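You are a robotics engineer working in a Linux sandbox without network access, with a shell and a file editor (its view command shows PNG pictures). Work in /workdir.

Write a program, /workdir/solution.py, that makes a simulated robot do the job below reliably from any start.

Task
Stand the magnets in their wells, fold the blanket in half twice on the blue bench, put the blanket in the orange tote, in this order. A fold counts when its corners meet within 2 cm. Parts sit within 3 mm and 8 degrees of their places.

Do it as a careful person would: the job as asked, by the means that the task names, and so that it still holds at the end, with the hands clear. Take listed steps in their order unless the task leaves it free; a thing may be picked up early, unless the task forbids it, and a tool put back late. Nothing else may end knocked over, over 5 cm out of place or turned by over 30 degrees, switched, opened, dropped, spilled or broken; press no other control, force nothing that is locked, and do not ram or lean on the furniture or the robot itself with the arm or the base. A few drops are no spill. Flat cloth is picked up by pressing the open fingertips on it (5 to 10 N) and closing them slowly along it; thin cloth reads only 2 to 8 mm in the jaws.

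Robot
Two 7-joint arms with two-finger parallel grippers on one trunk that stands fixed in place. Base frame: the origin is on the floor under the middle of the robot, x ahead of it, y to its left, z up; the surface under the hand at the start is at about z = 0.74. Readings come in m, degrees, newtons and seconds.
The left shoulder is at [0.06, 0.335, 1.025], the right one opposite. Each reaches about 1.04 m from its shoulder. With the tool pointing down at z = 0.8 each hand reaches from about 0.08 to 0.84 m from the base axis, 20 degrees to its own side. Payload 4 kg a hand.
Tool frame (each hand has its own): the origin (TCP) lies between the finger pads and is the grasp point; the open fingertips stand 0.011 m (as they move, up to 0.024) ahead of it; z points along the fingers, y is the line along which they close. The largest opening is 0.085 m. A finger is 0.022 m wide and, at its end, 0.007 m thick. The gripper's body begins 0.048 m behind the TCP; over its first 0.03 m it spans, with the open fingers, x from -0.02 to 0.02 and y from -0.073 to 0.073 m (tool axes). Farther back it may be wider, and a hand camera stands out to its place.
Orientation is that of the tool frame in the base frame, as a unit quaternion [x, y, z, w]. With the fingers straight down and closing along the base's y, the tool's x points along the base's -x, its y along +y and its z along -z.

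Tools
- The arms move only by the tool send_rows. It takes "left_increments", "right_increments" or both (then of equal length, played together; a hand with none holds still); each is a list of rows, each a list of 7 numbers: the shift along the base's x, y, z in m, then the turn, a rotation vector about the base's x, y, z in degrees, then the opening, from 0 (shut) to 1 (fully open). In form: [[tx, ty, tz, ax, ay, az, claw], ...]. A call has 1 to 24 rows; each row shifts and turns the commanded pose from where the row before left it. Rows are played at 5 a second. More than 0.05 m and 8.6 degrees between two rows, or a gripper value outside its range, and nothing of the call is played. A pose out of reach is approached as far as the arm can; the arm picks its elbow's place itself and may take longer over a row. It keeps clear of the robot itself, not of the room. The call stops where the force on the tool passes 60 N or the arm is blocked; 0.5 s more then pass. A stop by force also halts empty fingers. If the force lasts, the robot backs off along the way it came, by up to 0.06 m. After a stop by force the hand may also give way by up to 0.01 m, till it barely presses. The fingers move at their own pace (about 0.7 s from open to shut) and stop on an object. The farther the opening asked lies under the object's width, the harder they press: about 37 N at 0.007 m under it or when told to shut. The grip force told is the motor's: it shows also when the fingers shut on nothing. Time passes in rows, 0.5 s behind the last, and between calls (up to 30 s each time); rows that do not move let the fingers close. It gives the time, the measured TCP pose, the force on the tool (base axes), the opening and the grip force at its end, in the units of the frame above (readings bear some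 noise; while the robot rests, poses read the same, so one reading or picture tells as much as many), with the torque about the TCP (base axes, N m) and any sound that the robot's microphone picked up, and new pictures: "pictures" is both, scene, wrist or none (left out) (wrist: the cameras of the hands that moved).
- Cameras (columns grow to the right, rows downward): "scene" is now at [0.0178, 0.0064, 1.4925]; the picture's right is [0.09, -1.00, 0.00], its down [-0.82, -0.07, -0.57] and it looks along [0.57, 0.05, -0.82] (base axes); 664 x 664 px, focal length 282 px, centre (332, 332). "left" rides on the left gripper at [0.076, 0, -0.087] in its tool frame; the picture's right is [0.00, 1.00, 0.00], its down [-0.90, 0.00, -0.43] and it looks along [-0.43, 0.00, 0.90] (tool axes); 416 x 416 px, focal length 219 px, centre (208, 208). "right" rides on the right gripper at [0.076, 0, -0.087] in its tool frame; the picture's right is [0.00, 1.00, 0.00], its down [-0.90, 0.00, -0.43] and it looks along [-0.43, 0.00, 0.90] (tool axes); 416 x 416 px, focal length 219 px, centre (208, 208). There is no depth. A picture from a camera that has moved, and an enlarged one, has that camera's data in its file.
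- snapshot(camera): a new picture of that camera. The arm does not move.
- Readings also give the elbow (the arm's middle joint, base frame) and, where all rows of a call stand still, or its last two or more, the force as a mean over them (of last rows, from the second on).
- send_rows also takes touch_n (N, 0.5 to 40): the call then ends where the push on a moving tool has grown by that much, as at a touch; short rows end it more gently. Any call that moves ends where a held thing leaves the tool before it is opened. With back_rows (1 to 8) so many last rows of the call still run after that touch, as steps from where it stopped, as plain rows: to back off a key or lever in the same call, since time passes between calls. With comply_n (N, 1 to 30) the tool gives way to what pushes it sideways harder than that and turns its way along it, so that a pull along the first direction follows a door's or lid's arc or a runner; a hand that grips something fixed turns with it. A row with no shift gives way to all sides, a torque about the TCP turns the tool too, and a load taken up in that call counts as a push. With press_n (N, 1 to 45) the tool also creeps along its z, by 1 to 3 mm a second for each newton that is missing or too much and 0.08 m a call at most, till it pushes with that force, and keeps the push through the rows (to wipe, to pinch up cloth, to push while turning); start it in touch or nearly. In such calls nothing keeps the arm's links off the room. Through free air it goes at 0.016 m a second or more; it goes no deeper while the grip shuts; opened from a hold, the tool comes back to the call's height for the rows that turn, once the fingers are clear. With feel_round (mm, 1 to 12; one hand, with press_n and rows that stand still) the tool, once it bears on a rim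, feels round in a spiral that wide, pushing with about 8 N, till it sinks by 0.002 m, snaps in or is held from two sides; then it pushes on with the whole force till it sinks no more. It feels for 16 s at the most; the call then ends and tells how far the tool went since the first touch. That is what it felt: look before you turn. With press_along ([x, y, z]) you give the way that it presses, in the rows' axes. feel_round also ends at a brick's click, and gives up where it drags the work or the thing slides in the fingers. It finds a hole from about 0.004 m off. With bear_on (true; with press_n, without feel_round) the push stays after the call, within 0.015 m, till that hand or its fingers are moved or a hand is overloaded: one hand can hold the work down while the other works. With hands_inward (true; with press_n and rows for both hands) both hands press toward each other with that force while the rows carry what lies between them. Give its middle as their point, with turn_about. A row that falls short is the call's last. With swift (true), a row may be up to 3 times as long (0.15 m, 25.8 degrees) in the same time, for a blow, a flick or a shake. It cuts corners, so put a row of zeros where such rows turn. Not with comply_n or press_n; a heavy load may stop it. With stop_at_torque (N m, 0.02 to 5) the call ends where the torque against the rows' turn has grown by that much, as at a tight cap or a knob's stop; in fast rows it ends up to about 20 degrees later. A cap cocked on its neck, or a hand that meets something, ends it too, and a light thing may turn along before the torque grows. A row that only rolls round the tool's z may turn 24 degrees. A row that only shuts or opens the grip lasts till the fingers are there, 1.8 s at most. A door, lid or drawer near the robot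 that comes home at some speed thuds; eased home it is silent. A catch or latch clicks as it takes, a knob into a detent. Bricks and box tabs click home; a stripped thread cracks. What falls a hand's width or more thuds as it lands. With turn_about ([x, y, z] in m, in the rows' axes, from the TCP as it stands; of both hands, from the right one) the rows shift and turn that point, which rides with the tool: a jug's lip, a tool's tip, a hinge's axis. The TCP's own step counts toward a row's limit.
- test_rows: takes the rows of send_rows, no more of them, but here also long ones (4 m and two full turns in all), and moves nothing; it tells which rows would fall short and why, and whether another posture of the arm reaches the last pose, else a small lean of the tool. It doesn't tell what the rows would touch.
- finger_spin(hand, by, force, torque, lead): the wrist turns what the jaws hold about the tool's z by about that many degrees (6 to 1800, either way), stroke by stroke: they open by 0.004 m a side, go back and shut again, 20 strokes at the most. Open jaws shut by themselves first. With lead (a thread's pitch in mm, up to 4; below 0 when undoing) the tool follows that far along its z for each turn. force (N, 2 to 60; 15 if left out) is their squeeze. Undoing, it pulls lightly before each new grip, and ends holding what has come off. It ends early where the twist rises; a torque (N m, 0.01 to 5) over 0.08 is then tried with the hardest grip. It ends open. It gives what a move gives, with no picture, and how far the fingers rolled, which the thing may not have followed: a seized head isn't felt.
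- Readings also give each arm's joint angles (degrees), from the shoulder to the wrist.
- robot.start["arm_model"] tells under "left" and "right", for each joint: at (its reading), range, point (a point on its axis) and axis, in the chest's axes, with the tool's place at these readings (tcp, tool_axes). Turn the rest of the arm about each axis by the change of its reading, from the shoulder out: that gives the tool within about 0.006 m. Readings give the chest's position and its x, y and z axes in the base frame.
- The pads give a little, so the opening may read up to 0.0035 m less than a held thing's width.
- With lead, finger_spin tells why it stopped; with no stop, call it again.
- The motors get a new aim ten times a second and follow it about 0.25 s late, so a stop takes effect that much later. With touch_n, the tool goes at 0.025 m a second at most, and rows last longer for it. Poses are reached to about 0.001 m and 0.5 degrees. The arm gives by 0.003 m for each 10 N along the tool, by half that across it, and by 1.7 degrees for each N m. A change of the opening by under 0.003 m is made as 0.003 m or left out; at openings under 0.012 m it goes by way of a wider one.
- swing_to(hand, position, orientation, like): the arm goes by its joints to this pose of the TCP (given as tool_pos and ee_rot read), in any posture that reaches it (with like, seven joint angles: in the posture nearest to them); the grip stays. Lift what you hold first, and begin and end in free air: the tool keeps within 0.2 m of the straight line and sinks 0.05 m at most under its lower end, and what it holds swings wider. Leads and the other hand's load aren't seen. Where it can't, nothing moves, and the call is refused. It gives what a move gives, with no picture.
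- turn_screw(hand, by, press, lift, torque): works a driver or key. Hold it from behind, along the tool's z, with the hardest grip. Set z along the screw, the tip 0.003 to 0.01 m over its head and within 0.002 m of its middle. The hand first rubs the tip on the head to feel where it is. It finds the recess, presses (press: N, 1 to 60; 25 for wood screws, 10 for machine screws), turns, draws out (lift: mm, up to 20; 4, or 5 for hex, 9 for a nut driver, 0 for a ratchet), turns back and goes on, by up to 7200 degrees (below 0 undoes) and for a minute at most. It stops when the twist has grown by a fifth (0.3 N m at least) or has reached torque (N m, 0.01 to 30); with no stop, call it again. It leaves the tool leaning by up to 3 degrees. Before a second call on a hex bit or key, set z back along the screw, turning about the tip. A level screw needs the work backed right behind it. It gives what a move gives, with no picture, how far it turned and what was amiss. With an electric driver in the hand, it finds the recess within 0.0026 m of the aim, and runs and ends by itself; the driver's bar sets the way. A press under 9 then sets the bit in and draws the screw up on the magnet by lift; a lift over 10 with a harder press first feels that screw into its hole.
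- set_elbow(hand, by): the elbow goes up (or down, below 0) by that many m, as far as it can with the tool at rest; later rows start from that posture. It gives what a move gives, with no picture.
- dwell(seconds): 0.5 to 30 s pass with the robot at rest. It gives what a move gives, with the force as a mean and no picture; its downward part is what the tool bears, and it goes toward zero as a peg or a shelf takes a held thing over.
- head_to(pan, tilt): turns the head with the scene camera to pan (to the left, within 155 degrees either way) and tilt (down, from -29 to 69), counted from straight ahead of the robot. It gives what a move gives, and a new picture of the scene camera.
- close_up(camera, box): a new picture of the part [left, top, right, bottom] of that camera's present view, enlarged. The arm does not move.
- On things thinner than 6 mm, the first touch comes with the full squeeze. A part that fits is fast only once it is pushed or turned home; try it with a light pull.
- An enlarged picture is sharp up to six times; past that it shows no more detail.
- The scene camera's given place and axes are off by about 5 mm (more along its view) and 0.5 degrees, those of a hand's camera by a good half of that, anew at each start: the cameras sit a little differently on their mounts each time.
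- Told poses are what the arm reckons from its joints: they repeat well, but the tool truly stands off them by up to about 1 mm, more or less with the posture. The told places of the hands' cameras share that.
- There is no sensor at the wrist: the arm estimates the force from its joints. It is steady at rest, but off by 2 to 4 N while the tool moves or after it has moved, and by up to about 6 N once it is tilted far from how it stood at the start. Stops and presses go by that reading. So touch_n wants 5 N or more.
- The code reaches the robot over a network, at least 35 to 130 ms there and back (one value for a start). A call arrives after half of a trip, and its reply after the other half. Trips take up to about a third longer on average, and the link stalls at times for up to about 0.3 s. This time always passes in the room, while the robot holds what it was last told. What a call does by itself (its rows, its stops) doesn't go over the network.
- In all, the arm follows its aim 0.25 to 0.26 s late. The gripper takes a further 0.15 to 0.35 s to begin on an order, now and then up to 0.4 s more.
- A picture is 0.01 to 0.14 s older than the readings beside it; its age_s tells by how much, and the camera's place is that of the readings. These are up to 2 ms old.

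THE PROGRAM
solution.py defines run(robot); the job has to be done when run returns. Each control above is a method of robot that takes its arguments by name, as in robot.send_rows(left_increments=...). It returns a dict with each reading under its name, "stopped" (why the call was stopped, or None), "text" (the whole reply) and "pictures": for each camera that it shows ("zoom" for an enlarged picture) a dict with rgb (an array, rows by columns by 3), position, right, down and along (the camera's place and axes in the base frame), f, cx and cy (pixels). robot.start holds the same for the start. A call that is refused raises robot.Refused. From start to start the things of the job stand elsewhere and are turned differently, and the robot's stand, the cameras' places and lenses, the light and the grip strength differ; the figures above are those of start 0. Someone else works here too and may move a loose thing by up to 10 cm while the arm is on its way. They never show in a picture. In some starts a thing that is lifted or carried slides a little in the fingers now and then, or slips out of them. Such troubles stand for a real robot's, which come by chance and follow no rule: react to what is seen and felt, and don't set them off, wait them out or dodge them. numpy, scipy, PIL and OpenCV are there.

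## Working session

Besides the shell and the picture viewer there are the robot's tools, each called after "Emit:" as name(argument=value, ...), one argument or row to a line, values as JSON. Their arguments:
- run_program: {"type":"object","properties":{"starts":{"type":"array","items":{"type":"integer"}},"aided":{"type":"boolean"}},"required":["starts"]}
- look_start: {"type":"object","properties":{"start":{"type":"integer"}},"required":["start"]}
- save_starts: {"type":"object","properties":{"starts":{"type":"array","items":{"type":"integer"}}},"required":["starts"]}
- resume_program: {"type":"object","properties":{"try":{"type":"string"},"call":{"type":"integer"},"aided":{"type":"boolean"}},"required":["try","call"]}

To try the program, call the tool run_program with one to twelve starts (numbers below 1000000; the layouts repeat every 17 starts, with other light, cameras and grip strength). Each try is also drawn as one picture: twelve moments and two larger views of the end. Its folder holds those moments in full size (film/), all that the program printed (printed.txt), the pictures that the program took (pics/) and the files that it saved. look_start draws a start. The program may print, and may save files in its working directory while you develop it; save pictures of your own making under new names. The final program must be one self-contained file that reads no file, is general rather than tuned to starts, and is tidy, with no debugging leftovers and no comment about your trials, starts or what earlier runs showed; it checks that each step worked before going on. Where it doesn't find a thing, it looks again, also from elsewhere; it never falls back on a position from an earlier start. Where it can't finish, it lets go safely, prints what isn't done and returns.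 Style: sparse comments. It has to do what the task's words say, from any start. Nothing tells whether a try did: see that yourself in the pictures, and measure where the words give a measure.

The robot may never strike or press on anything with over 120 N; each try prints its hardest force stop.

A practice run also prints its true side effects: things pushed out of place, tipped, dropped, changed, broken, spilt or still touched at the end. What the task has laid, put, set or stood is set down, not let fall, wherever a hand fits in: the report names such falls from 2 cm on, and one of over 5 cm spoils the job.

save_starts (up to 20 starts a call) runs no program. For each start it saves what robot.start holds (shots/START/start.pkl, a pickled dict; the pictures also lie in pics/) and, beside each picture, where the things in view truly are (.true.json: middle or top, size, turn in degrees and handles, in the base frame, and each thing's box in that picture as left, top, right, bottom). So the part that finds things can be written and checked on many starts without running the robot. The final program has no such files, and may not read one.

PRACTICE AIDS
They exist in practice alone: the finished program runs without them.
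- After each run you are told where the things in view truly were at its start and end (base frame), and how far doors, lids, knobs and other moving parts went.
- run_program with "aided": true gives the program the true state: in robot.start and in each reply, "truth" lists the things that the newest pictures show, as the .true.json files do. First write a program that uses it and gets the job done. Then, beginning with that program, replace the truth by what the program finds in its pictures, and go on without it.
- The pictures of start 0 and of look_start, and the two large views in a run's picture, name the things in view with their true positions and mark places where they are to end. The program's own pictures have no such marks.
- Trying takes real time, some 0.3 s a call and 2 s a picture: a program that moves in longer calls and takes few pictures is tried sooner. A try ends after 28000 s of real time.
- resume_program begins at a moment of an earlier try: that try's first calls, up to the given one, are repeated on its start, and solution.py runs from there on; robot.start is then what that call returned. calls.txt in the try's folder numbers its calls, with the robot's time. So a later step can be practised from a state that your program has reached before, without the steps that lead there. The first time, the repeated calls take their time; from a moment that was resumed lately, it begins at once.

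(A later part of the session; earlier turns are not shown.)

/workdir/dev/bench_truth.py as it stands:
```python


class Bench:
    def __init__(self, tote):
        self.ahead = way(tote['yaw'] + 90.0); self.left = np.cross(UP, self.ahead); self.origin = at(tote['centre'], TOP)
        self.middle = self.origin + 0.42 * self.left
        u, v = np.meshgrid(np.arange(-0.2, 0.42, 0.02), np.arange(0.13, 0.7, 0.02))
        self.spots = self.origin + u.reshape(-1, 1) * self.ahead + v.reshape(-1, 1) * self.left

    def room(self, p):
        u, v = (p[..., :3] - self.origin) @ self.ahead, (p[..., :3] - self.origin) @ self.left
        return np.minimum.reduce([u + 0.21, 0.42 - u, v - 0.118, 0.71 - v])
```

View /workdir/v/a.png

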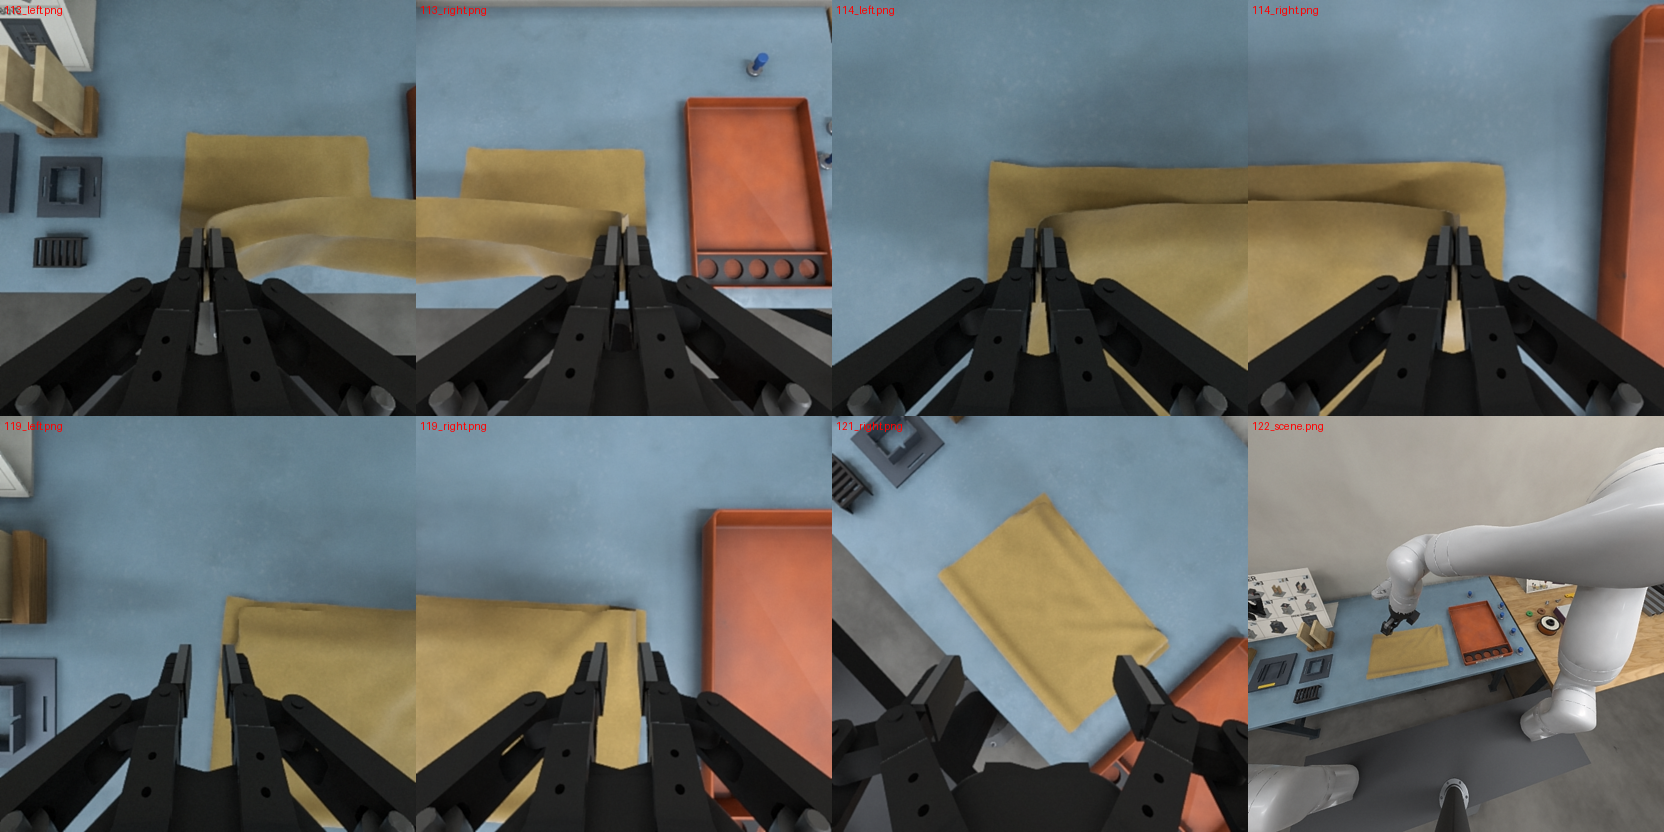

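```bash
cd /workdir; ls; ls dev; cat build.sh var.sh; cat dev/core.py
```

```text
__pycache__
build.sh
dev
pics
runs
shots
solution.py
start0
v
var.sh
base0.py
base1.py
bench_truth.py
chk_plan.py
cloth.py
core.py
dbg.py
e1.py
e2.py
e3.py
e4.py
e5.py
e6.py
lg.sh
mont.py
sum.sh
t1.py
t2.py
#!/bin/sh
cat dev/core.py dev/bench_truth.py dev/cloth.py dev/dbg.py ${1:-dev/t1.py} > solution.py && python3 -m py_compile solution.py
#!/bin/sh
sed "s/KKK/$2/" $1 > /tmp/var.py && ./build.sh /tmp/var.py; date
"""Stand the magnets in their wells, fold the blanket twice, and lay it in the tote."""
import itertools
import math

import cv2
import numpy as np
from scipy import ndimage, optimize
from scipy.spatial.transform import Rotation

HANDS = ('left', 'right')
SIDE = {'left': 1, 'right': -1}
OTHER = {'left': 'right', 'right': 'left'}
UP = np.array([0.0, 0.0, 1.0])

SHOULDER = {h: np.array([0.06, 0.335 * SIDE[h], 1.025]) for h in HANDS}
UPPER_ARM, FOREARM, WRIST_TO_TIP = 0.421, 0.314, 0.333
TIP = 0.024
STROKE = 0.085
TOP = 0.74


class Setback(Exception):
    """A step did not work out."""


# ---------------------------------------------------------------- geometry
# A pose is [x, y, z, heading, tilt]: the place of the shut fingertips, the way
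# the hand's camera faces, and the lean of the fingers from straight down to that way.

def norm(v):
    return np.linalg.norm(v, axis=-1)


def unit(v):
    return v / norm(v)[..., None]


def way(degrees):
    a = np.radians(degrees)
    return np.stack([np.cos(a), np.sin(a), np.zeros_like(a)], -1)


def heading(v):
    return np.degrees(np.arctan2(v[..., 1], v[..., 0]))


def wrap(degrees):
    return (degrees + 180) % 360 - 180


def at(p, z):
    q = np.array(p, float)
    q[..., 2] = z
    return q


def pose(p, az, tilt):
    p = np.asarray(p, float)
    return np.stack(np.broadcast_arrays(p[..., 0], p[..., 1], p[..., 2], az, tilt), -1)


def moved(q, by):
    return q + np.r_[by, 0, 0]


def axes(q):
    t = np.radians(q[..., 4:5])
    f = way(q[..., 3])
    x, z = f * np.cos(t) + UP * np.sin(t), f * np.sin(t) - UP * np.cos(t)
    return x, np.cross(z, x), z


def rotation(q):
    return Rotation.from_matrix(np.stack(axes(q), -1))


def outward(hand, p):
    return heading(p[..., :3] - SHOULDER[hand])


def joints(hand, q):
    """Wrist and raised elbow for a pose."""
    wrist = q[..., :3] - WRIST_TO_TIP * axes(q)[2]
    span = norm(wrist - SHOULDER[hand])[..., None]
    along = (wrist - SHOULDER[hand]) / span
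    foot = np.clip((UPPER_ARM ** 2 - FOREARM ** 2 + span ** 2) / (2 * span), 0, UPPER_ARM)
    lift = unit(UP - along[..., 2:] * along)
    return wrist, SHOULDER[hand] + foot * along + np.sqrt(UPPER_ARM ** 2 - foot ** 2) * lift


def posture(hand, q):
    """Rough joint angles for a pose, with the elbow up."""
    wrist, elbow = joints(hand, q)
    az = outward(hand, wrist)
    upper, fore, tool = (math.degrees(math.atan2(v @ way(az), v[2])) % 360
                         for v in (elbow - SHOULDER[hand], wrist - elbow, axes(q)[2]))
    return [float(a) for a in (-SIDE[hand] * az, wrap(upper), 0, wrap(fore - upper), 0, wrap(tool - fore), 0)]


def strain(hand, q):
    """0 where the arm is at ease, 1 near the end of a joint's range."""
    wrist, elbow = joints(hand, q)
    span = norm(wrist - SHOULDER[hand])
    bend = np.degrees(np.arccos(np.clip((unit(wrist - elbow) * axes(q)[2]).sum(-1), -1, 1)))
    turn = np.abs(wrap(q[..., 3] - outward(hand, wrist)))
    parts = [(span - 0.63) / 0.09, (0.36 - span) / 0.09, (bend - 85) / 27, (turn - 100) / 50]
    return sum(np.maximum(p, 0) ** 2 for p in parts)


def straightness(hand, q):
    """Grows as the wrist nears its straight posture, where it may flip over."""
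    wrist, elbow = joints(hand, q)
    droop = np.degrees(np.arcsin(unit(wrist - elbow)[..., 2]) - np.arcsin(axes(q)[2][..., 2]))
    return (np.maximum(20 - droop, 0) / 50) ** 2 * (q[..., 4] > 45)


def easiest(hand, p, az=None, tilt=25, tilts=(0, 40), swing=0):
    """The least strained pose at each point p, near the wished heading and tilt, and its cost."""
    p = np.asarray(p, float)
    az = outward(hand, p) if az is None else np.broadcast_to(az, p.shape[:-1])
    turns, leans = np.meshgrid(np.arange(-swing, swing + 1, 15), np.arange(tilts[0], tilts[1] + 1, 5))
    turns, leans = turns.ravel(), leans.ravel()
    q = pose(p[..., None, :], az[..., None] + turns, leans)
    cost = strain(hand, q) + straightness(hand, q) + (turns / 150) ** 2 + ((leans - tilt) / 80) ** 2
    best = cost.argmin(-1)[..., None, None]
    return np.take_along_axis(q, best, -2)[..., 0, :], cost.min(-1)


HAND_BALLS = np.array([  # tool x, tool y, distance behind the tips, radius
    [0, 0, 0.02, 0.022], [0, 0.04, 0.075, 0.03], [0, -0.04, 0.075, 0.03], [0, 0, 0.13, 0.045],
    [0.076, 0, 0.125, 0.03], [-0.076, 0, 0.125, 0.03], [0.06, 0, 0.175, 0.045],
    [0, 0, 0.2, 0.045], [0, 0, 0.27, 0.045], [0, 0, 0.333, 0.055]])
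RADII = np.r_[HAND_BALLS[:, 3], np.full(7, 0.055)]


def balls(hand, q):
    x, y, z = (a[..., None, :] for a in axes(q))
    wrist, elbow = (a[..., None, :] for a in joints(hand, q))
    s = np.array([0.25, 0.5, 0.75, 1.0])[:, None]
    b = HAND_BALLS
    return np.concatenate([q[..., None, :3] + b[:, :1] * x + b[:, 1:2] * y - b[:, 2:3] * z,
                           wrist + s * (elbow - wrist), elbow + s[:3] * (SHOULDER[hand] - elbow)], -2)


def clearance(poses):
    """Free space between the two arms."""
    a, b = (balls(h, poses[h]) for h in HANDS)
    return (norm(a[..., :, None, :] - b[..., None, :, :]) - RADII[:, None] - RADII).min((-1, -2))


# ---------------------------------------------------------------- pictures

class View:
    def __init__(self, picture):
        self.rgb = np.asarray(picture['rgb'])
        self.place = np.asarray(picture['position'], float)
        self.axes = np.array([picture['right'], picture['down'], picture['along']], float)
        self.f = picture['f']
        self.centre = np.array([picture['cx'], picture['cy']]) - 0.5
        soft = cv2.GaussianBlur(self.rgb.astype(np.float32), (0, 0), 0.8) + 2
        self.r, self.g, self.b = np.moveaxis(soft, -1, 0)

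    def pixel(self, points):
        d = (points - self.place) @ self.axes.T
        return self.centre + self.f * d[..., :2] / np.maximum(d[..., 2:], 1e-3)

    def shows(self, points, border=6):
        px = self.pixel(points)
        return ((px > border) & (px < self.rgb.shape[0] - border)).all(-1)

    def ray(self, pixels):
        d = (np.asarray(pixels, float) - self.centre) / self.f
        return d @ self.axes[:2] + self.axes[2]

    def ground(self, pixels, z=TOP):
        ray = self.ray(pixels)
        return self.place + ray * (z - self.place[2]) / ray[..., 2:]

    def sample(self, image, points, outside=0.0):
        px = self.pixel(points)
        return ndimage.map_coordinates(image.astype(np.float32), [px[..., 1], px[..., 0]], order=1, cval=outside)

    def yellow(self):
        return (self.b < 0.8 * self.g) & (self.g > 0.68 * self.r) & (self.g < 0.99 * self.r) & (self.r > 35)

    def blue(self):
        return (self.b > 1.12 * self.r) & (self.g > 1.05 * self.r) & (self.g > 0.8 * self.b) & (self.g > 55)

    def orange(self):
        return (self.g < 0.66 * self.r) & (self.b < 0.9 * self.g) & (self.r > 60)


# ---------------------------------------------------------------- motion

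class Arms:
    def __init__(self, robot):
        self.robot = robot
        self.now = robot.start
        self.claw = {h: 1.0 for h in HANDS}

    def call(self, name, **arguments):
        try:
            reply = getattr(self.robot, name)(**arguments)
        except self.robot.Refused as refusal:
            raise Setback(f'{name} was refused: {refusal}') from refusal
        if 'left_tool_pos' in reply:
            self.now = reply
        return reply

    def look(self, camera):
        return View(self.call('snapshot', camera=camera)['pictures'][camera])

    def zoom(self, camera, view, point, half):
        """An enlarged picture of the part of a view that lies round a point."""
        size = view.rgb.shape[0]
        half = int(min(half, size // 2))
        x, y = np.clip(view.pixel(point), half, size - half).astype(int).tolist()
        reply = self.call('close_up', camera=camera, box=[x - half, y - half, x + half, y + half])
        return View(reply['pictures']['zoom'])

    def gap(self, hand):
        return self.now[hand + '_finger_gap']

    def holds(self, hand):
        return self.claw[hand] == 0 and self.gap(hand) > 0.001

    def turned(self, hand):
        return Rotation.from_quat(self.now[hand + '_ee_rot'])

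    def tip(self, hand):
        return np.array(self.now[hand + '_tool_pos']) + self.turned(hand).apply([0, 0, TIP])

    def pose(self, hand):
        _, y, z = self.turned(hand).as_matrix().T
        az = heading(y) + 90
        return pose(self.tip(hand), wrap(az), math.degrees(math.atan2(z @ way(az), -z[2])))

    def play(self, rows, pictures='none', **options):
        count = len(next(iter(rows.values())))
        for i in range(0, count, 24):
            part = {h + '_increments': np.asarray(r[i:i + 24], float).tolist() for h, r in rows.items()}
            reply = self.call('send_rows', pictures=pictures if i + 24 >= count else 'none', **part, **options)
            if reply['stopped']:
                break
        return reply

    def route(self, ways, step, ease):
        """Poses of both hands, row by row, along the given waypoints."""
        knots = {}
        for h, points in ways.items():
            k = np.array([self.pose(h), *points])
            out = outward(h, k)
            k[:, 3] = out + wrap(k[:, 3] - out)
            knots[h] = k
        legs = [np.diff(k, axis=0) for k in knots.values()]
        length = np.max([np.maximum(norm(d[:, :3]) / step, norm(d[:, 3:]) / 7.5) for d in legs], 0)
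        marks = np.r_[0, np.cumsum(length + 1e-6)]
        pace = np.ones(math.ceil(marks[-1]))
        if ease and len(pace) > 1:
            pace = np.r_[0.25, 0.6, pace[1:], 0.6, 0.25]
        times = np.r_[0, np.cumsum(pace)] / pace.sum() * marks[-1]
        return {h: np.stack([np.interp(times, marks, k[:, i]) for i in range(5)], 1) for h, k in knots.items()}

    def glide(self, ways, step=0.045, rest=0, ease=True, pictures='none', **options):
        """Moves the hands together through their waypoints, and checks that they got there."""
        track = self.route(ways, step, ease)
        room = clearance({h: track.get(h, self.pose(h)) for h in HANDS})
        if room[1:].min() < min(0.0, room[0] - 0.003):
            raise Setback('the arms would meet')
        rows = {}
        for h, q in track.items():
            turn = Rotation.concatenate([self.turned(h), rotation(q[1:])])
            place = q[:, :3] - turn.apply([0, 0, TIP])
            steps = np.c_[np.diff(place, axis=0), (turn[1:] * turn[:-1].inv()).as_rotvec(degrees=True)]
            steps[:, 3:] /= np.maximum(norm(steps[:, 3:]) / 8.5, 1)[:, None]
            steps = np.r_[steps, np.zeros((rest, 6))]
            rows[h] = np.c_[steps, np.full(len(steps), self.claw[h])]
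        reply = self.play(rows, pictures, **options)
        if not options and any(norm(self.tip(h) - q[-1, :3]) > 0.02 for h, q in track.items()):
            raise Setback('a hand did not get to its place')
        return reply

    def go(self, hand, *points, **options):
        return self.glide({hand: points}, **options)

    def view_from(self, hand, *points, rest=0):
        reply = self.go(hand, *points, rest=rest, pictures='wrist')
        return View(reply['pictures'][hand]) if hand in reply['pictures'] else self.look(hand)

    def swing(self, hand, q):
        """Goes by the joints, to a posture with the elbow up and the wrist mid-range."""
        turn = rotation(q)
        self.call('swing_to', hand=hand, position=(q[:3] - turn.apply([0, 0, TIP])).tolist(),
                  orientation=turn.as_quat().tolist(), like=posture(hand, q))
        if norm(self.tip(hand) - q[:3]) > 0.02:
            raise Setback('a hand did not get to its place')

    def at_ease(self, hand):
        off = np.abs(np.subtract(self.now[hand + '_joint angles'], posture(hand, self.pose(hand))))
        return off.max() < 60

    def grip(self, hands, opening):
        for h in hands:
            self.claw[h] = min(opening / STROKE, 1.0)
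        self.play({h: [[0] * 6 + [self.claw[h]]] for h in hands})
```

```bash
cd /workdir; cat dev/bench_truth.py; cat dev/cloth.py
```

```text
class Bench:
    def __init__(self, tote):
        self.ahead = way(tote['yaw'] + 90.0); self.left = np.cross(UP, self.ahead); self.origin = at(tote['centre'], TOP)
        self.middle = self.origin + 0.42 * self.left
        u, v = np.meshgrid(np.arange(-0.2, 0.42, 0.02), np.arange(0.13, 0.7, 0.02))
        self.spots = self.origin + u.reshape(-1, 1) * self.ahead + v.reshape(-1, 1) * self.left

    def room(self, p):
        u, v = (p[..., :3] - self.origin) @ self.ahead, (p[..., :3] - self.origin) @ self.left
        return np.minimum.reduce([u + 0.21, 0.42 - u, v - 0.118, 0.71 - v])


# ---------------------------------------------------------------- the blanket

SHORT, LONG = 0.35, 0.47
DIAGONAL = math.hypot(SHORT, LONG)
HANG_Z, CATCH_Z, CATCH_TILT = 1.52, 0.985, 95
INSET, BITE, JAWS = 0.016, 0.042, 0.058
LAID = 0.26


class Frame:
    """A place and a way on the bench top; several at once if they are arrays."""

    def __init__(self, origin, az):
        self.origin, self.az = origin, az
        self.ahead, self.left = way(az), way(az + 90)

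    def __call__(self, ahead, left=0.0, up=0.0):
        return self.origin + ahead * self.ahead + left * self.left + up * UP

    def __getitem__(self, index):
        return Frame(self.origin[index], self.az[index])


class Outline:
    """The blanket as one picture shows it, laid onto the bench top."""
    CELL = 0.0015

    def __init__(self, view, bench, centre, radius=0.45, z=TOP + 0.002):
        ticks = np.arange(-radius, radius, self.CELL)
        cells = at(centre, z) + np.stack([*np.meshgrid(ticks, ticks), np.zeros((len(ticks),) * 2)], -1)
        warm = (view.r - view.b) / (view.r + view.b)
        mask = (view.sample(warm, cells, -1) > 0.06) & (view.sample(view.g / view.r, cells) > 0.68)
        mask &= (view.sample(view.r, cells) > 35) & (bench.room(cells) > -0.03)
        mask = cv2.morphologyEx(mask.astype(np.uint8), cv2.MORPH_OPEN, np.ones((3, 3), np.uint8))
        rings = cv2.findContours(mask, cv2.RETR_EXTERNAL, cv2.CHAIN_APPROX_NONE)[0]
        ring = max(rings, key=cv2.contourArea, default=None)
        if ring is None or cv2.contourArea(ring) * self.CELL ** 2 < 0.001:
            raise Setback('the blanket is not in view')
        self.mask = cv2.drawContours(np.zeros_like(mask), [ring], -1, 1, -1) > 0
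        self.inside = cells[self.mask]
        self.rim = cells[ring[:, 0, 1], ring[:, 0, 0]]
        self.view = view
        self.area = self.mask.sum() * self.CELL ** 2
        self.centre = self.inside.mean(0)

    def lobe(self, point, radius=0.04):
        """The share of a disc round a rim point that is cloth, and the way into the cloth."""
        near = self.inside[norm(self.inside - point) < radius]
        return len(near) * self.CELL ** 2 / (math.pi * radius ** 2), unit(near.mean(0) - point)

    def corner(self, toward):
        """The corner that stands out most that way, the way into it, and whether it lies flat and square."""
        index = (self.rim @ toward).argmax()
        tip = self.rim[index]
        ring = np.roll(self.rim, -index, 0)
        lines = []
        for side in (ring[4:36], ring[-4:-36:-1]):
            mean = side.mean(0)
            along = np.linalg.svd(side - mean)[2][0]
            lines.append((mean, along * np.sign(along @ (mean - tip))))
        (p, a), (q, b) = lines
        if abs(a @ b) < 0.35 and self.view.shows(tip):
            meet = p + a * np.linalg.lstsq(np.c_[a, -b], q - p, rcond=None)[0][0]
            if norm(meet - tip) < 0.008:
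                return meet, unit(a + b), True
        return tip, self.lobe(tip)[1], False


class Blanket:
    def __init__(self, arms, bench):
        self.arms, self.bench = arms, bench
        self.plan_hanging()
        self.plan_flaps()
        self.plan_folding()

    # Where to work

    def frames(self, footprint):
        """All frames in which the points (ahead, left, margin) lie on free bench."""
        spots = self.bench.spots
        turns = heading(self.bench.ahead) + np.arange(-45.0, 46, 7.5)
        every = Frame(np.repeat(spots, len(turns), 0), np.tile(turns, len(spots)))
        lack = np.max([margin - self.bench.room(every(a, s)) for a, s, margin in footprint], 0)
        fitting = np.flatnonzero(lack <= max(np.sort(lack)[10], 0))
        return every[fitting[::1 + len(fitting) // 1200]]

    def plan_hanging(self):
        """A place over the free bench where either hand can hold the blanket up for the other."""
        spots = self.bench.spots[self.bench.room(self.bench.spots) > 0.13][::3]
        total = 2 * np.maximum(0.2 - self.bench.room(spots), 0)
        holds, takes = {}, {}
        turns = heading(self.bench.ahead) + np.arange(-67.5, 68, 7.5)
        for h in HANDS:
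            holds[h], cost = easiest(h, at(spots, HANG_Z), tilt=70, tilts=(50, 120), swing=60)
            q = pose(at(spots, CATCH_Z)[:, None], turns, CATCH_TILT)
            x, y, z = (np.concatenate([a, np.zeros(a.shape[:-1] + (2,))], -1) for a in axes(q))
            effort = np.max([strain(h, q + d) for d in (0.05 * z, -0.17 * z + 0.06 * y, -0.17 * z - 0.06 * y)], 0)
            effort += (wrap(turns - outward(h, spots)[:, None] + SIDE[h] * 20) / 150) ** 2
            takes[h] = turns[effort.argmin(1)]
            total += cost + effort.min(1)
        best = total.argmin()
        self.axis = spots[best]
        self.hold_pose = {h: holds[h][best] for h in HANDS}
        self.take_heading = {h: takes[h][best] for h in HANDS}

    def plan_flaps(self):
        """Where to lay the blanket when it hangs from its diagonal, and which hand then keeps its corner."""
        f = self.frames([(a, s * w, m) for s in (1, -1) for a, w, m in ((0, 0.27, 0.02), (0.24, 0.12, 0.06))])
        cost = sum(easiest(h, f(a, SIDE[h] * 0.27, up), tilts=tilts)[1] for h in HANDS
                   for a, up, tilts in ((0.3, 0.25, (20, 70)), (0, 0.06, (0, 40))))
        picking = np.array([easiest(OTHER[h], f(0.22, SIDE[h] * 0.08))[1] for h in HANDS])
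        best = (cost + 2 * picking.min(0)).argmin()
        self.flaps, self.keeper = f[best], HANDS[picking[:, best].argmin()]

    def plan_folding(self):
        """The middle of the first crease."""
        f = self.frames([(a, s * (SHORT / 2 + 0.04), 0.02) for s in (1, -1) for a in (0, LAID)])
        cost = sum(easiest(h, f(a, SIDE[h] * 0.135, up), f.az, tilts=tilts)[1] for h in HANDS
                   for a, up, tilts in ((LAID + 0.06, 0.48, (20, 90)), (0, 0.2, (0, 50)), (LAID, 0, (10, 40))))
        self.crease = f[cost.argmin()]

    # Single moves

    def rest_pose(self, hand):
        p = SHOULDER[hand] + 0.5 * way(outward(hand, self.bench.middle) + SIDE[hand] * 40)
        return pose(at(p, 1.06), outward(hand, p), 25)

    def check_hold(self, *hands):
        if not all(self.arms.holds(h) for h in hands or HANDS):
            raise Setback('the blanket slipped out')

    def eye(self, hand, centre, height, az=None):
        """A pose from which the hand's camera looks down on a point."""
        az = outward(hand, centre) if az is None else az
        return easiest(hand, at(centre, TOP + height) - 0.03 * way(az), az, tilts=(0, 70))[0]

    def survey(self, hand, centre, height=0.33, radius=0.45):
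        """The outline from above."""
        self.arms.claw[hand] = 1.0
        here = self.arms.pose(hand)
        view = self.arms.view_from(hand, moved(here, max(0.88 - here[2], 0) * UP), self.eye(hand, centre, height))
        return Outline(view, self.bench, centre, radius)

    def pinch(self, poses, opening=JAWS, outer=None):
        """Presses the open fingertips on the cloth and shuts them along it, to end in the given poses.

        Where a way out of the cloth is given, only the finger on that side travels."""
        arms = self.arms
        travel = {h: opening / 2 * outer[h] if outer else np.zeros(3) for h in poses}
        for h in poses:
            arms.claw[h] = opening / STROKE
        arms.glide({h: [moved(q, travel[h] + up * UP) for up in (0.05, 0.008)] for h, q in poses.items()})
        share = np.r_[1, 1, np.linspace(0.9, 0, 10), 0, 0]
        creep = np.r_[0, 0, 0, np.full(10, -0.1), 0]
        arms.play({h: np.c_[creep[:, None] * travel[h], np.tile([0, 0, 0.001], (len(share), 1)),
                            share * opening / STROKE] for h in poses}, press_n=8, press_along=[0, 0, -1])
        for h in poses:
            arms.claw[h] = 0
        arms.play({h: [[0, 0, 0.012, 0, 0, 0, 0]] * 2 + [[0] * 7] for h in poses})
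        return all(arms.holds(h) for h in poses)

    def let_go(self, outer):
        """Opens the fingers a little and slides them off, which draws the pleats flat."""
        arms = self.arms
        arms.grip(outer, 0.018)
        ways = {h: [moved(arms.pose(h), (BITE + 0.012) * d + up * UP) for up in (0, 0.06)] for h, d in outer.items()}
        arms.glide(ways, step=0.012, ease=False)

    def carry(self, frame, width, stations, facing=None, **options):
        """Moves both hands side by side through stations (ahead, up, tilt) of a frame."""
        ways = {h: [easiest(h, frame(a, SIDE[h] * width / 2, up), facing, tilt, (0, 40 + min(150 * up, 60)))[0]
                    for a, up, tilt in stations] for h in HANDS}
        reply = self.arms.glide(ways, **options)
        self.check_hold()
        return reply

    def span(self):
        return norm(self.arms.tip('left') - self.arms.tip('right'))

    def stretch(self, most):
        """Draws the hands apart until the cloth is taut; gives the span."""
        arms = self.arms
        line = arms.tip('left') - arms.tip('right')
        more = max(most - norm(line), 0.004) / 2 * unit(line)
        arms.glide({h: [moved(arms.pose(h), SIDE[h] * more)] for h in HANDS}, step=0.01, ease=False, touch_n=7)
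        self.check_hold()
        return self.span()

    # From the heap to a short edge

    def take_any(self):
        """Pinches the heap at its most pointed end."""
        centre = self.bench.middle
        hand = min(HANDS, key=lambda h: easiest(h, centre)[1])
        for attempt in range(4):
            outline = self.survey(hand, centre)
            centre = outline.centre
            rim = outline.rim[::8]
            lobes = [outline.lobe(p) for p in rim]
            inward = np.array([d for _, d in lobes])
            q, cost = easiest(hand, at(rim + (0.03 + 0.012 * attempt) * inward, TOP), swing=30)
            cost = cost + 3 * np.array([s for s, _ in lobes]) - 2 * norm(rim - centre) + (self.bench.room(q) < 0.04)
            if self.pinch({hand: q[cost.argmin()]}, JAWS + 0.008 * attempt):
                return hand
        raise Setback('could not pick up the blanket')

    def hoist(self, hand):
        arms = self.arms
        q = arms.pose(hand)
        arms.go(hand, moved(q, max(0.95 - q[2], 0) * UP), self.hold_pose[hand])
        self.check_hold(hand)

    def hanging_mask(self, view):
        labels, _ = ndimage.label(view.yellow())
        x = view.pixel(at(self.axis, view.place[2] + 0.1))[0]
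        strip = labels[:6, max(int(x) - 110, 0):int(x) + 110]
        counts = np.bincount(strip.ravel(), minlength=2)[1:]
        return ndimage.binary_dilation(np.isin(labels, 1 + np.flatnonzero(counts > 12)))

    def level_with_eye(self, taker):
        """Lowers the blanket until its end is level with the free hand's camera."""
        arms, holder = self.arms, OTHER[taker]
        for _ in range(5):
            view = arms.look(taker)
            rows, columns = np.nonzero(self.hanging_mask(view))
            rise = 0.14
            if len(rows) > 50:
                rays = view.ray(np.c_[columns, rows])
                rise = (rays[:, 2] / norm(rays[:, :2])).min() * norm((self.axis - view.place)[:2])
            if abs(rise) < 0.012:
                return view
            arms.go(holder, moved(arms.pose(holder), -rise * UP), rest=2)
            self.check_hold(holder)
        raise Setback('the hanging blanket is not in view')

    def lowest_end(self, taker):
        """The lowest end of the hanging blanket, carved out of two views from the side."""
        arms = self.arms
        front = pose(at(self.axis, CATCH_Z), self.take_heading[taker], CATCH_TILT)
        _, y, z = axes(front)
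        first, second = (moved(front, -0.17 * z + SIDE[taker] * s * y) for s in (-0.06, 0.06))
        if norm(arms.tip(taker) - first[:3]) < 0.2:
            arms.go(taker, first)
        else:
            arms.swing(taker, first)
        views = [self.level_with_eye(taker), arms.view_from(taker, second)]
        ticks = np.arange(-0.13, 0.131, 0.004)
        levels = views[0].place[2] + np.arange(-0.03, 0.06, 0.003)
        cells = at(self.axis, 0) + np.stack(np.meshgrid(ticks, ticks, levels), -1).reshape(-1, 3)
        for view in views:
            cells = cells[view.sample(self.hanging_mask(view), cells) > 0.5]
        if len(cells) < 30:
            raise Setback('the hanging blanket is not in view')
        low = np.sort(cells[:, 2])[2]
        end = cells[cells[:, 2] < low + 0.005].mean(0)
        for rise in (0.01, 0.02):
            layer = cells[(abs(cells[:, 2] - low - rise) < 0.004) & (norm((cells - end)[:, :2]) < 0.03)]
            end = layer.mean(0) if len(layer) else end
        return at(end, low)

    def catch_lowest(self, taker):
        """Takes the lowest end with the free hand; gives the length that hung."""
        arms = self.arms
        for attempt in range(3):
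            end = self.lowest_end(taker)
            print('end', end)
            q = pose(end + (0.022 + 0.008 * attempt) * UP, self.take_heading[taker], CATCH_TILT)
            z = axes(q)[2]
            arms.go(taker, moved(q, -0.08 * z), moved(q, (0.025 + 0.012 * attempt) * z), step=0.03)
            arms.grip([taker], 0)
            if arms.holds(taker):
                return arms.tip(OTHER[taker])[2] - end[2]
            arms.grip([taker], STROKE)
            arms.go(taker, moved(q, -0.12 * z))
        raise Setback('could not catch the hanging end')

    def level(self, taker, width):
        """Brings the two held ends to the same height, side by side."""
        arms, holder = self.arms, OTHER[taker]
        f = Frame(self.axis, heading(self.bench.ahead) + np.arange(-45.0, 46, 15))
        cost = sum(easiest(h, f(0, SIDE[h] * width / 2, 0.5), None, 55, (0, 90))[1] for h in HANDS)
        f = Frame(self.axis, f.az[(cost + ((f.az - self.flaps.az) / 100) ** 2).argmin()])
        near = {h: easiest(h, f(0, SIDE[h] * min(width / 2, 0.14), 0.5), None, 55, (0, 90))[0] for h in HANDS}
        arms.go(holder, near[holder])
        arms.swing(taker, near[taker])
        if not arms.at_ease(holder):
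            arms.swing(holder, near[holder])
        self.carry(f, width, [(0, 0.5, 55)])

    def leave_to(self, holder):
        """The other hand lets go and gets out of the way."""
        arms, hand = self.arms, OTHER[holder]
        arms.grip([hand], STROKE)
        q = arms.pose(hand)
        arms.go(hand, moved(q, -0.05 * axes(q)[2]), moved(q, -0.05 * axes(q)[2] + 0.08 * way(q[3] + SIDE[hand] * 90)))

    def hold_diagonal(self, holder):
        """Hand over hand, by the lowest end, until two opposite corners are held."""
        for _ in range(5):
            taker = OTHER[holder]
            self.hoist(holder)
            length = self.catch_lowest(taker)
            print('length', length)
            self.level(taker, length - 0.02 if length > DIAGONAL - 0.15 else min(length - 0.06, 0.34))
            if length > DIAGONAL - 0.15 and self.stretch(DIAGONAL + 0.02) > DIAGONAL - 0.075:
                print('span', self.span())
                return
            self.leave_to(taker)
            holder = taker
        raise Setback('found no two opposite corners')

    def take_flap(self):
        """Lays the two free corners on the bench and changes one hand over to the one next to the other hand."""
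        arms, f, keeper = self.arms, self.flaps, self.keeper
        picker = OTHER[keeper]
        self.carry(f, self.span() - 0.01, [(0.3, 0.27, 45), (0.27, 0.21, 40), (0.15, 0.15, 30), (0, 0.05, 25)],
                   step=0.035)
        arms.grip([picker], STROKE)
        q = arms.pose(picker)
        arms.go(picker, moved(q, 0.12 * UP))
        if not arms.at_ease(picker):
            arms.swing(picker, self.rest_pose(picker))
        for _ in range(3):
            outline = self.survey(picker, f(0.16, SIDE[keeper] * 0.02), 0.25, 0.25)
            tip, inward, square = outline.corner(way(f.az + SIDE[keeper] * 25))
            print('flap', tip, inward, square, norm((tip - arms.tip(keeper))[:2]))
            if not square or norm((tip - arms.tip(keeper))[:2]) > SHORT + 0.01:
                break
            q = easiest(picker, at(tip + 0.024 * inward, TOP), heading(-inward), 15, swing=15)[0]
            if self.pinch({picker: q}):
                return True
        return False

    def hold_short_edge(self, holder):
        arms = self.arms
        for _ in range(4):
            self.hold_diagonal(holder)
            holder = self.keeper
            if self.take_flap():
                arms.glide({h: [moved(arms.pose(h), 0.12 * UP)] for h in HANDS})
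                self.carry(self.crease, SHORT - 0.12, [(LAID, 0.53, 55)])
                span = self.stretch(SHORT + 0.02)
                print('edge', span)
                if SHORT - 0.095 < span < SHORT:
                    return
                holder = OTHER[holder]
                self.leave_to(holder)
            else:
                arms.claw[OTHER[holder]] = 1.0
                arms.go(OTHER[holder], self.rest_pose(OTHER[holder]))
        raise Setback('could not get hold of a short edge')

    # Folding

    def far_corners(self, pictures):
        f = self.crease
        found = {h: Outline(View(pictures[h]), self.bench, f(LAID, SIDE[h] * SHORT / 2), 0.12)
                 .corner(way(f.az + SIDE[h] * 45)) for h in HANDS}
        corners = {h: at(found[h][0], TOP) for h in HANDS}
        flat = all(found[h][2] for h in HANDS) and norm(corners['left'] - corners['right']) > SHORT - 0.015
        print('corners', corners, flat, norm(corners['left'] - corners['right']))
        return corners, flat

    def spread(self, width, hang):
        """Draws the hanging blanket's lower end flat on the bench; gives its corners."""
        f = self.crease
        stations = [(LAID + 0.06, hang + 0.05, 50), (LAID + 0.05, hang, 50), (LAID - 0.04, hang - 0.05, 45),
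                    (LAID - 0.18, hang - 0.18, 35)]
        for _ in range(3):
            reply = self.carry(f, width, stations, f.az, step=0.035, pictures='wrist')
            corners, flat = self.far_corners(reply['pictures'])
            if flat:
                break
        return corners, flat

    def lay_out(self):
        """Lays the blanket down with its far end flat."""
        f, arms = self.crease, self.arms
        width = self.span() - 0.008
        corners, _ = self.spread(width, LONG - 0.035)
        self.carry(f, width, [(0, 0.17, 25), (0.06, 0.09, 25), (0.1, 0.02, 25)], f.az, step=0.03)
        arms.grip(HANDS, JAWS)
        arms.glide({h: [moved(arms.pose(h), 0.1 * UP)] for h in HANDS})
        for h in HANDS:
            if not arms.at_ease(h):
                arms.swing(h, self.eye(h, corners[h], 0.15, f.az))
        return corners

    def edge(self, corners):
        """The frame of an edge between two corners, facing out of the cloth."""
        return Frame((corners['left'] + corners['right']) / 2, heading(corners['left'] - corners['right']) - 90)

    def edge_poses(self, edge, width, up=0.0, ahead=0.0):
        return {h: easiest(h, edge(ahead - INSET, SIDE[h] * (width / 2 - BITE), up), edge.az, 20, (10, 40))[0]
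                for h in HANDS}

    def fold_first(self, corners):
        f, arms = self.crease, self.arms
        for _ in range(3):
            reply = arms.glide({h: [self.eye(h, corners[h], 0.1, f.az)] for h in HANDS}, pictures='wrist')
            corners, _ = self.far_corners(reply['pictures'])
            edge, width = self.edge(corners), norm(corners['left'] - corners['right'])
            if self.pinch(self.edge_poses(edge, width), outer={h: SIDE[h] * edge.left for h in HANDS}):
                break
            arms.grip(HANDS, JAWS)
        else:
            raise Setback('could not pinch the corners')
        arms.glide({h: [moved(arms.pose(h), 0.1 * UP)] for h in HANDS})
        corners, flat = self.spread(width - 2 * BITE, LONG - INSET)
        edge = self.edge(corners)
        path = [self.edge_poses(edge, width, up, 0.012 - up) for up in (0.22, 0.05)]
        reply = arms.glide({h: [p[h] for p in path] for h in HANDS}, step=0.025, pictures='wrist')
        self.check_hold()
        corners, flat = self.far_corners(reply['pictures'])
        edge = self.edge(corners)
        path = [self.edge_poses(edge, width, up, ahead) for up, ahead in ((0.02, -0.004), (0.011, 0.002))]
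        arms.glide({h: [p[h] for p in path] for h in HANDS}, step=0.015)
        self.check_hold()
        self.let_go({h: SIDE[h] * edge.left for h in HANDS})
        reply = arms.glide({h: [self.eye(h, corners[h], 0.1, f.az)] for h in HANDS}, pictures='wrist')
        return corners
```

```bash
cd /workdir; cat dev/dbg.py dev/t1.py dev/t2.py; cat dev/sum.sh dev/lg.sh 2>/dev/null; cat sum.sh lg.sh 2>/dev/null; cat dev/mont.py mont.py 2>/dev/null
```

```text
import time as _time, traceback as _tb, builtins as _bi, json as _json
np.set_printoptions(precision=3, suppress=True, linewidth=220)
_LOG = open('log.txt', 'w', buffering=1)
def print(*a):
    _LOG.write('## ' + ' '.join(map(str, a)) + '\n')

class Spy:
    def __init__(s, robot):
        s.r = robot; s.start = robot.start; s.Refused = robot.Refused; s.n = 0; s.truth = {}; s.note(robot.start); s.t0 = _time.time(); s.last = None
    def note(s, r):
        for t in r.get('truth') or []: s.truth[t['name']] = t
    def corners(s): return np.array(s.truth['blanket']['own_corners'])
    def __getattr__(s, name):
        def f(**k):
            r = getattr(s.r, name)(**k); s.n += 1; s.note(r)
            who = '<'.join(x.name for x in _tb.extract_stack()[::-1] if x.name not in ('f', 'call', 'play', 'glide', 'go', '<module>', 'run', '<listcomp>', '<dictcomp>'))
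            who = '<'.join(who.split('<')[:3])
            line = f'[{s.n}] {name} {who} t={r.get("time")} real={_time.time()-s.t0:.0f} {"+".join(r.get("pictures") or {})}'
            if 'time' in r:
                for h in HANDS:
                    if h + '_increments' in k or k.get('hand') == h:
                        tip = np.array(r[h + '_tool_pos']) + Rotation.from_quat(r[h + '_ee_rot']).apply([0, 0, TIP])
                        line += f' | {h[0]} {tip} F{r[h+"_ft_force"]} gap {r[h+"_finger_gap"]} g{r[h+"_grasp_force"]} q{np.round(r[h+"_joint angles"]).astype(int)}'
            _LOG.write(line + '\n')
            for l in r['text'].split('\n'):
                if not l.startswith(('left_', 'right_', 'time', 'chest', 'head pan', 'left joints', 'right joints', 'taken', 'stops so far')): _LOG.write('     > ' + l[:200] + '\n')
            if 'blanket' in s.truth and s.truth['blanket']['own_corners'] != s.last:
                s.last = s.truth['blanket']['own_corners']
                _LOG.write(f'     c {s.last} open {s.truth["blanket"]["lies_open"]} top {s.truth["blanket"]["top_z"]}\n')
            return r
        return f

def run(robot):
    robot = Spy(robot)
    try:
        arms = Arms(robot)
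        bench = Bench(robot.truth['tote'])
        t=_time.time()
        b = Blanket(arms, bench)
        print('plan', _time.time()-t, b.axis, b.take_heading, b.flaps.origin, b.flaps.az, b.keeper, b.crease.origin, b.crease.az)
        for h in HANDS: arms.swing(h, b.rest_pose(h))
        b.hold_short_edge()
        arms.look('scene')
        b.lay_out()
    except Exception:
        print(_tb.format_exc())
        arms.look('scene')

def run(robot):
    robot = Spy(robot)
    try:
        arms = Arms(robot)
        arms.look('scene')
        bench = Bench(dict(centre=[0.52,-0.265,0.756], yaw=-90))
        b = Blanket(arms, bench)
        print(b.crease.origin, b.crease.az)
        arms.claw = {h: 0 for h in HANDS}
        c = b.lay_out()
        b.fold_first(c)
        arms.go('left', b.rest_pose('left'))
        b.survey('right', b.crease(0.13), 0.25)
        arms.look('scene')
    except Exception:
        print(_tb.format_exc())
        arms.look('scene')
#!/bin/sh
# usage: sum.sh run-prefix
for d in runs/$1_start*; do echo "== $d"; grep -E '^## |Setback|Error|out of reach' $d/log.txt | grep -v -E '^## (Trace|plan)|raise ' | cut -c1-${2:-200}; done
#!/bin/sh
sed -e 's/send_rows //; s/<_run_code//; s/<_run_module_as_main//; s/real=[0-9]*//; s/ q\[[^]]*\]//g; s/np.float64//g; s/array//g; s/F\[[^]]*\] //g' runs/$1*/log.txt | cut -c1-${2:-170}
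import sys
from PIL import Image, ImageDraw
def mont(files, out, cols=4, size=480):
    rows=(len(files)+cols-1)//cols
    W=Image.new('RGB',(cols*size,rows*size))
    for i,f in enumerate(files):
        im=Image.open(f).convert('RGB'); im.thumbnail((size,size)) if max(im.size)>size else None
        k=size/max(im.size); im=im.resize((int(im.size[0]*k),int(im.size[1]*k)),Image.LANCZOS)
        ImageDraw.Draw(im).text((4,4),f.split('/')[-1],fill='red')
        W.paste(im,((i%cols)*size,(i//cols)*size))
    W.save(out)
if __name__=='__main__':
    mont(sys.argv[4:],sys.argv[1],int(sys.argv[2]),int(sys.argv[3]))
```

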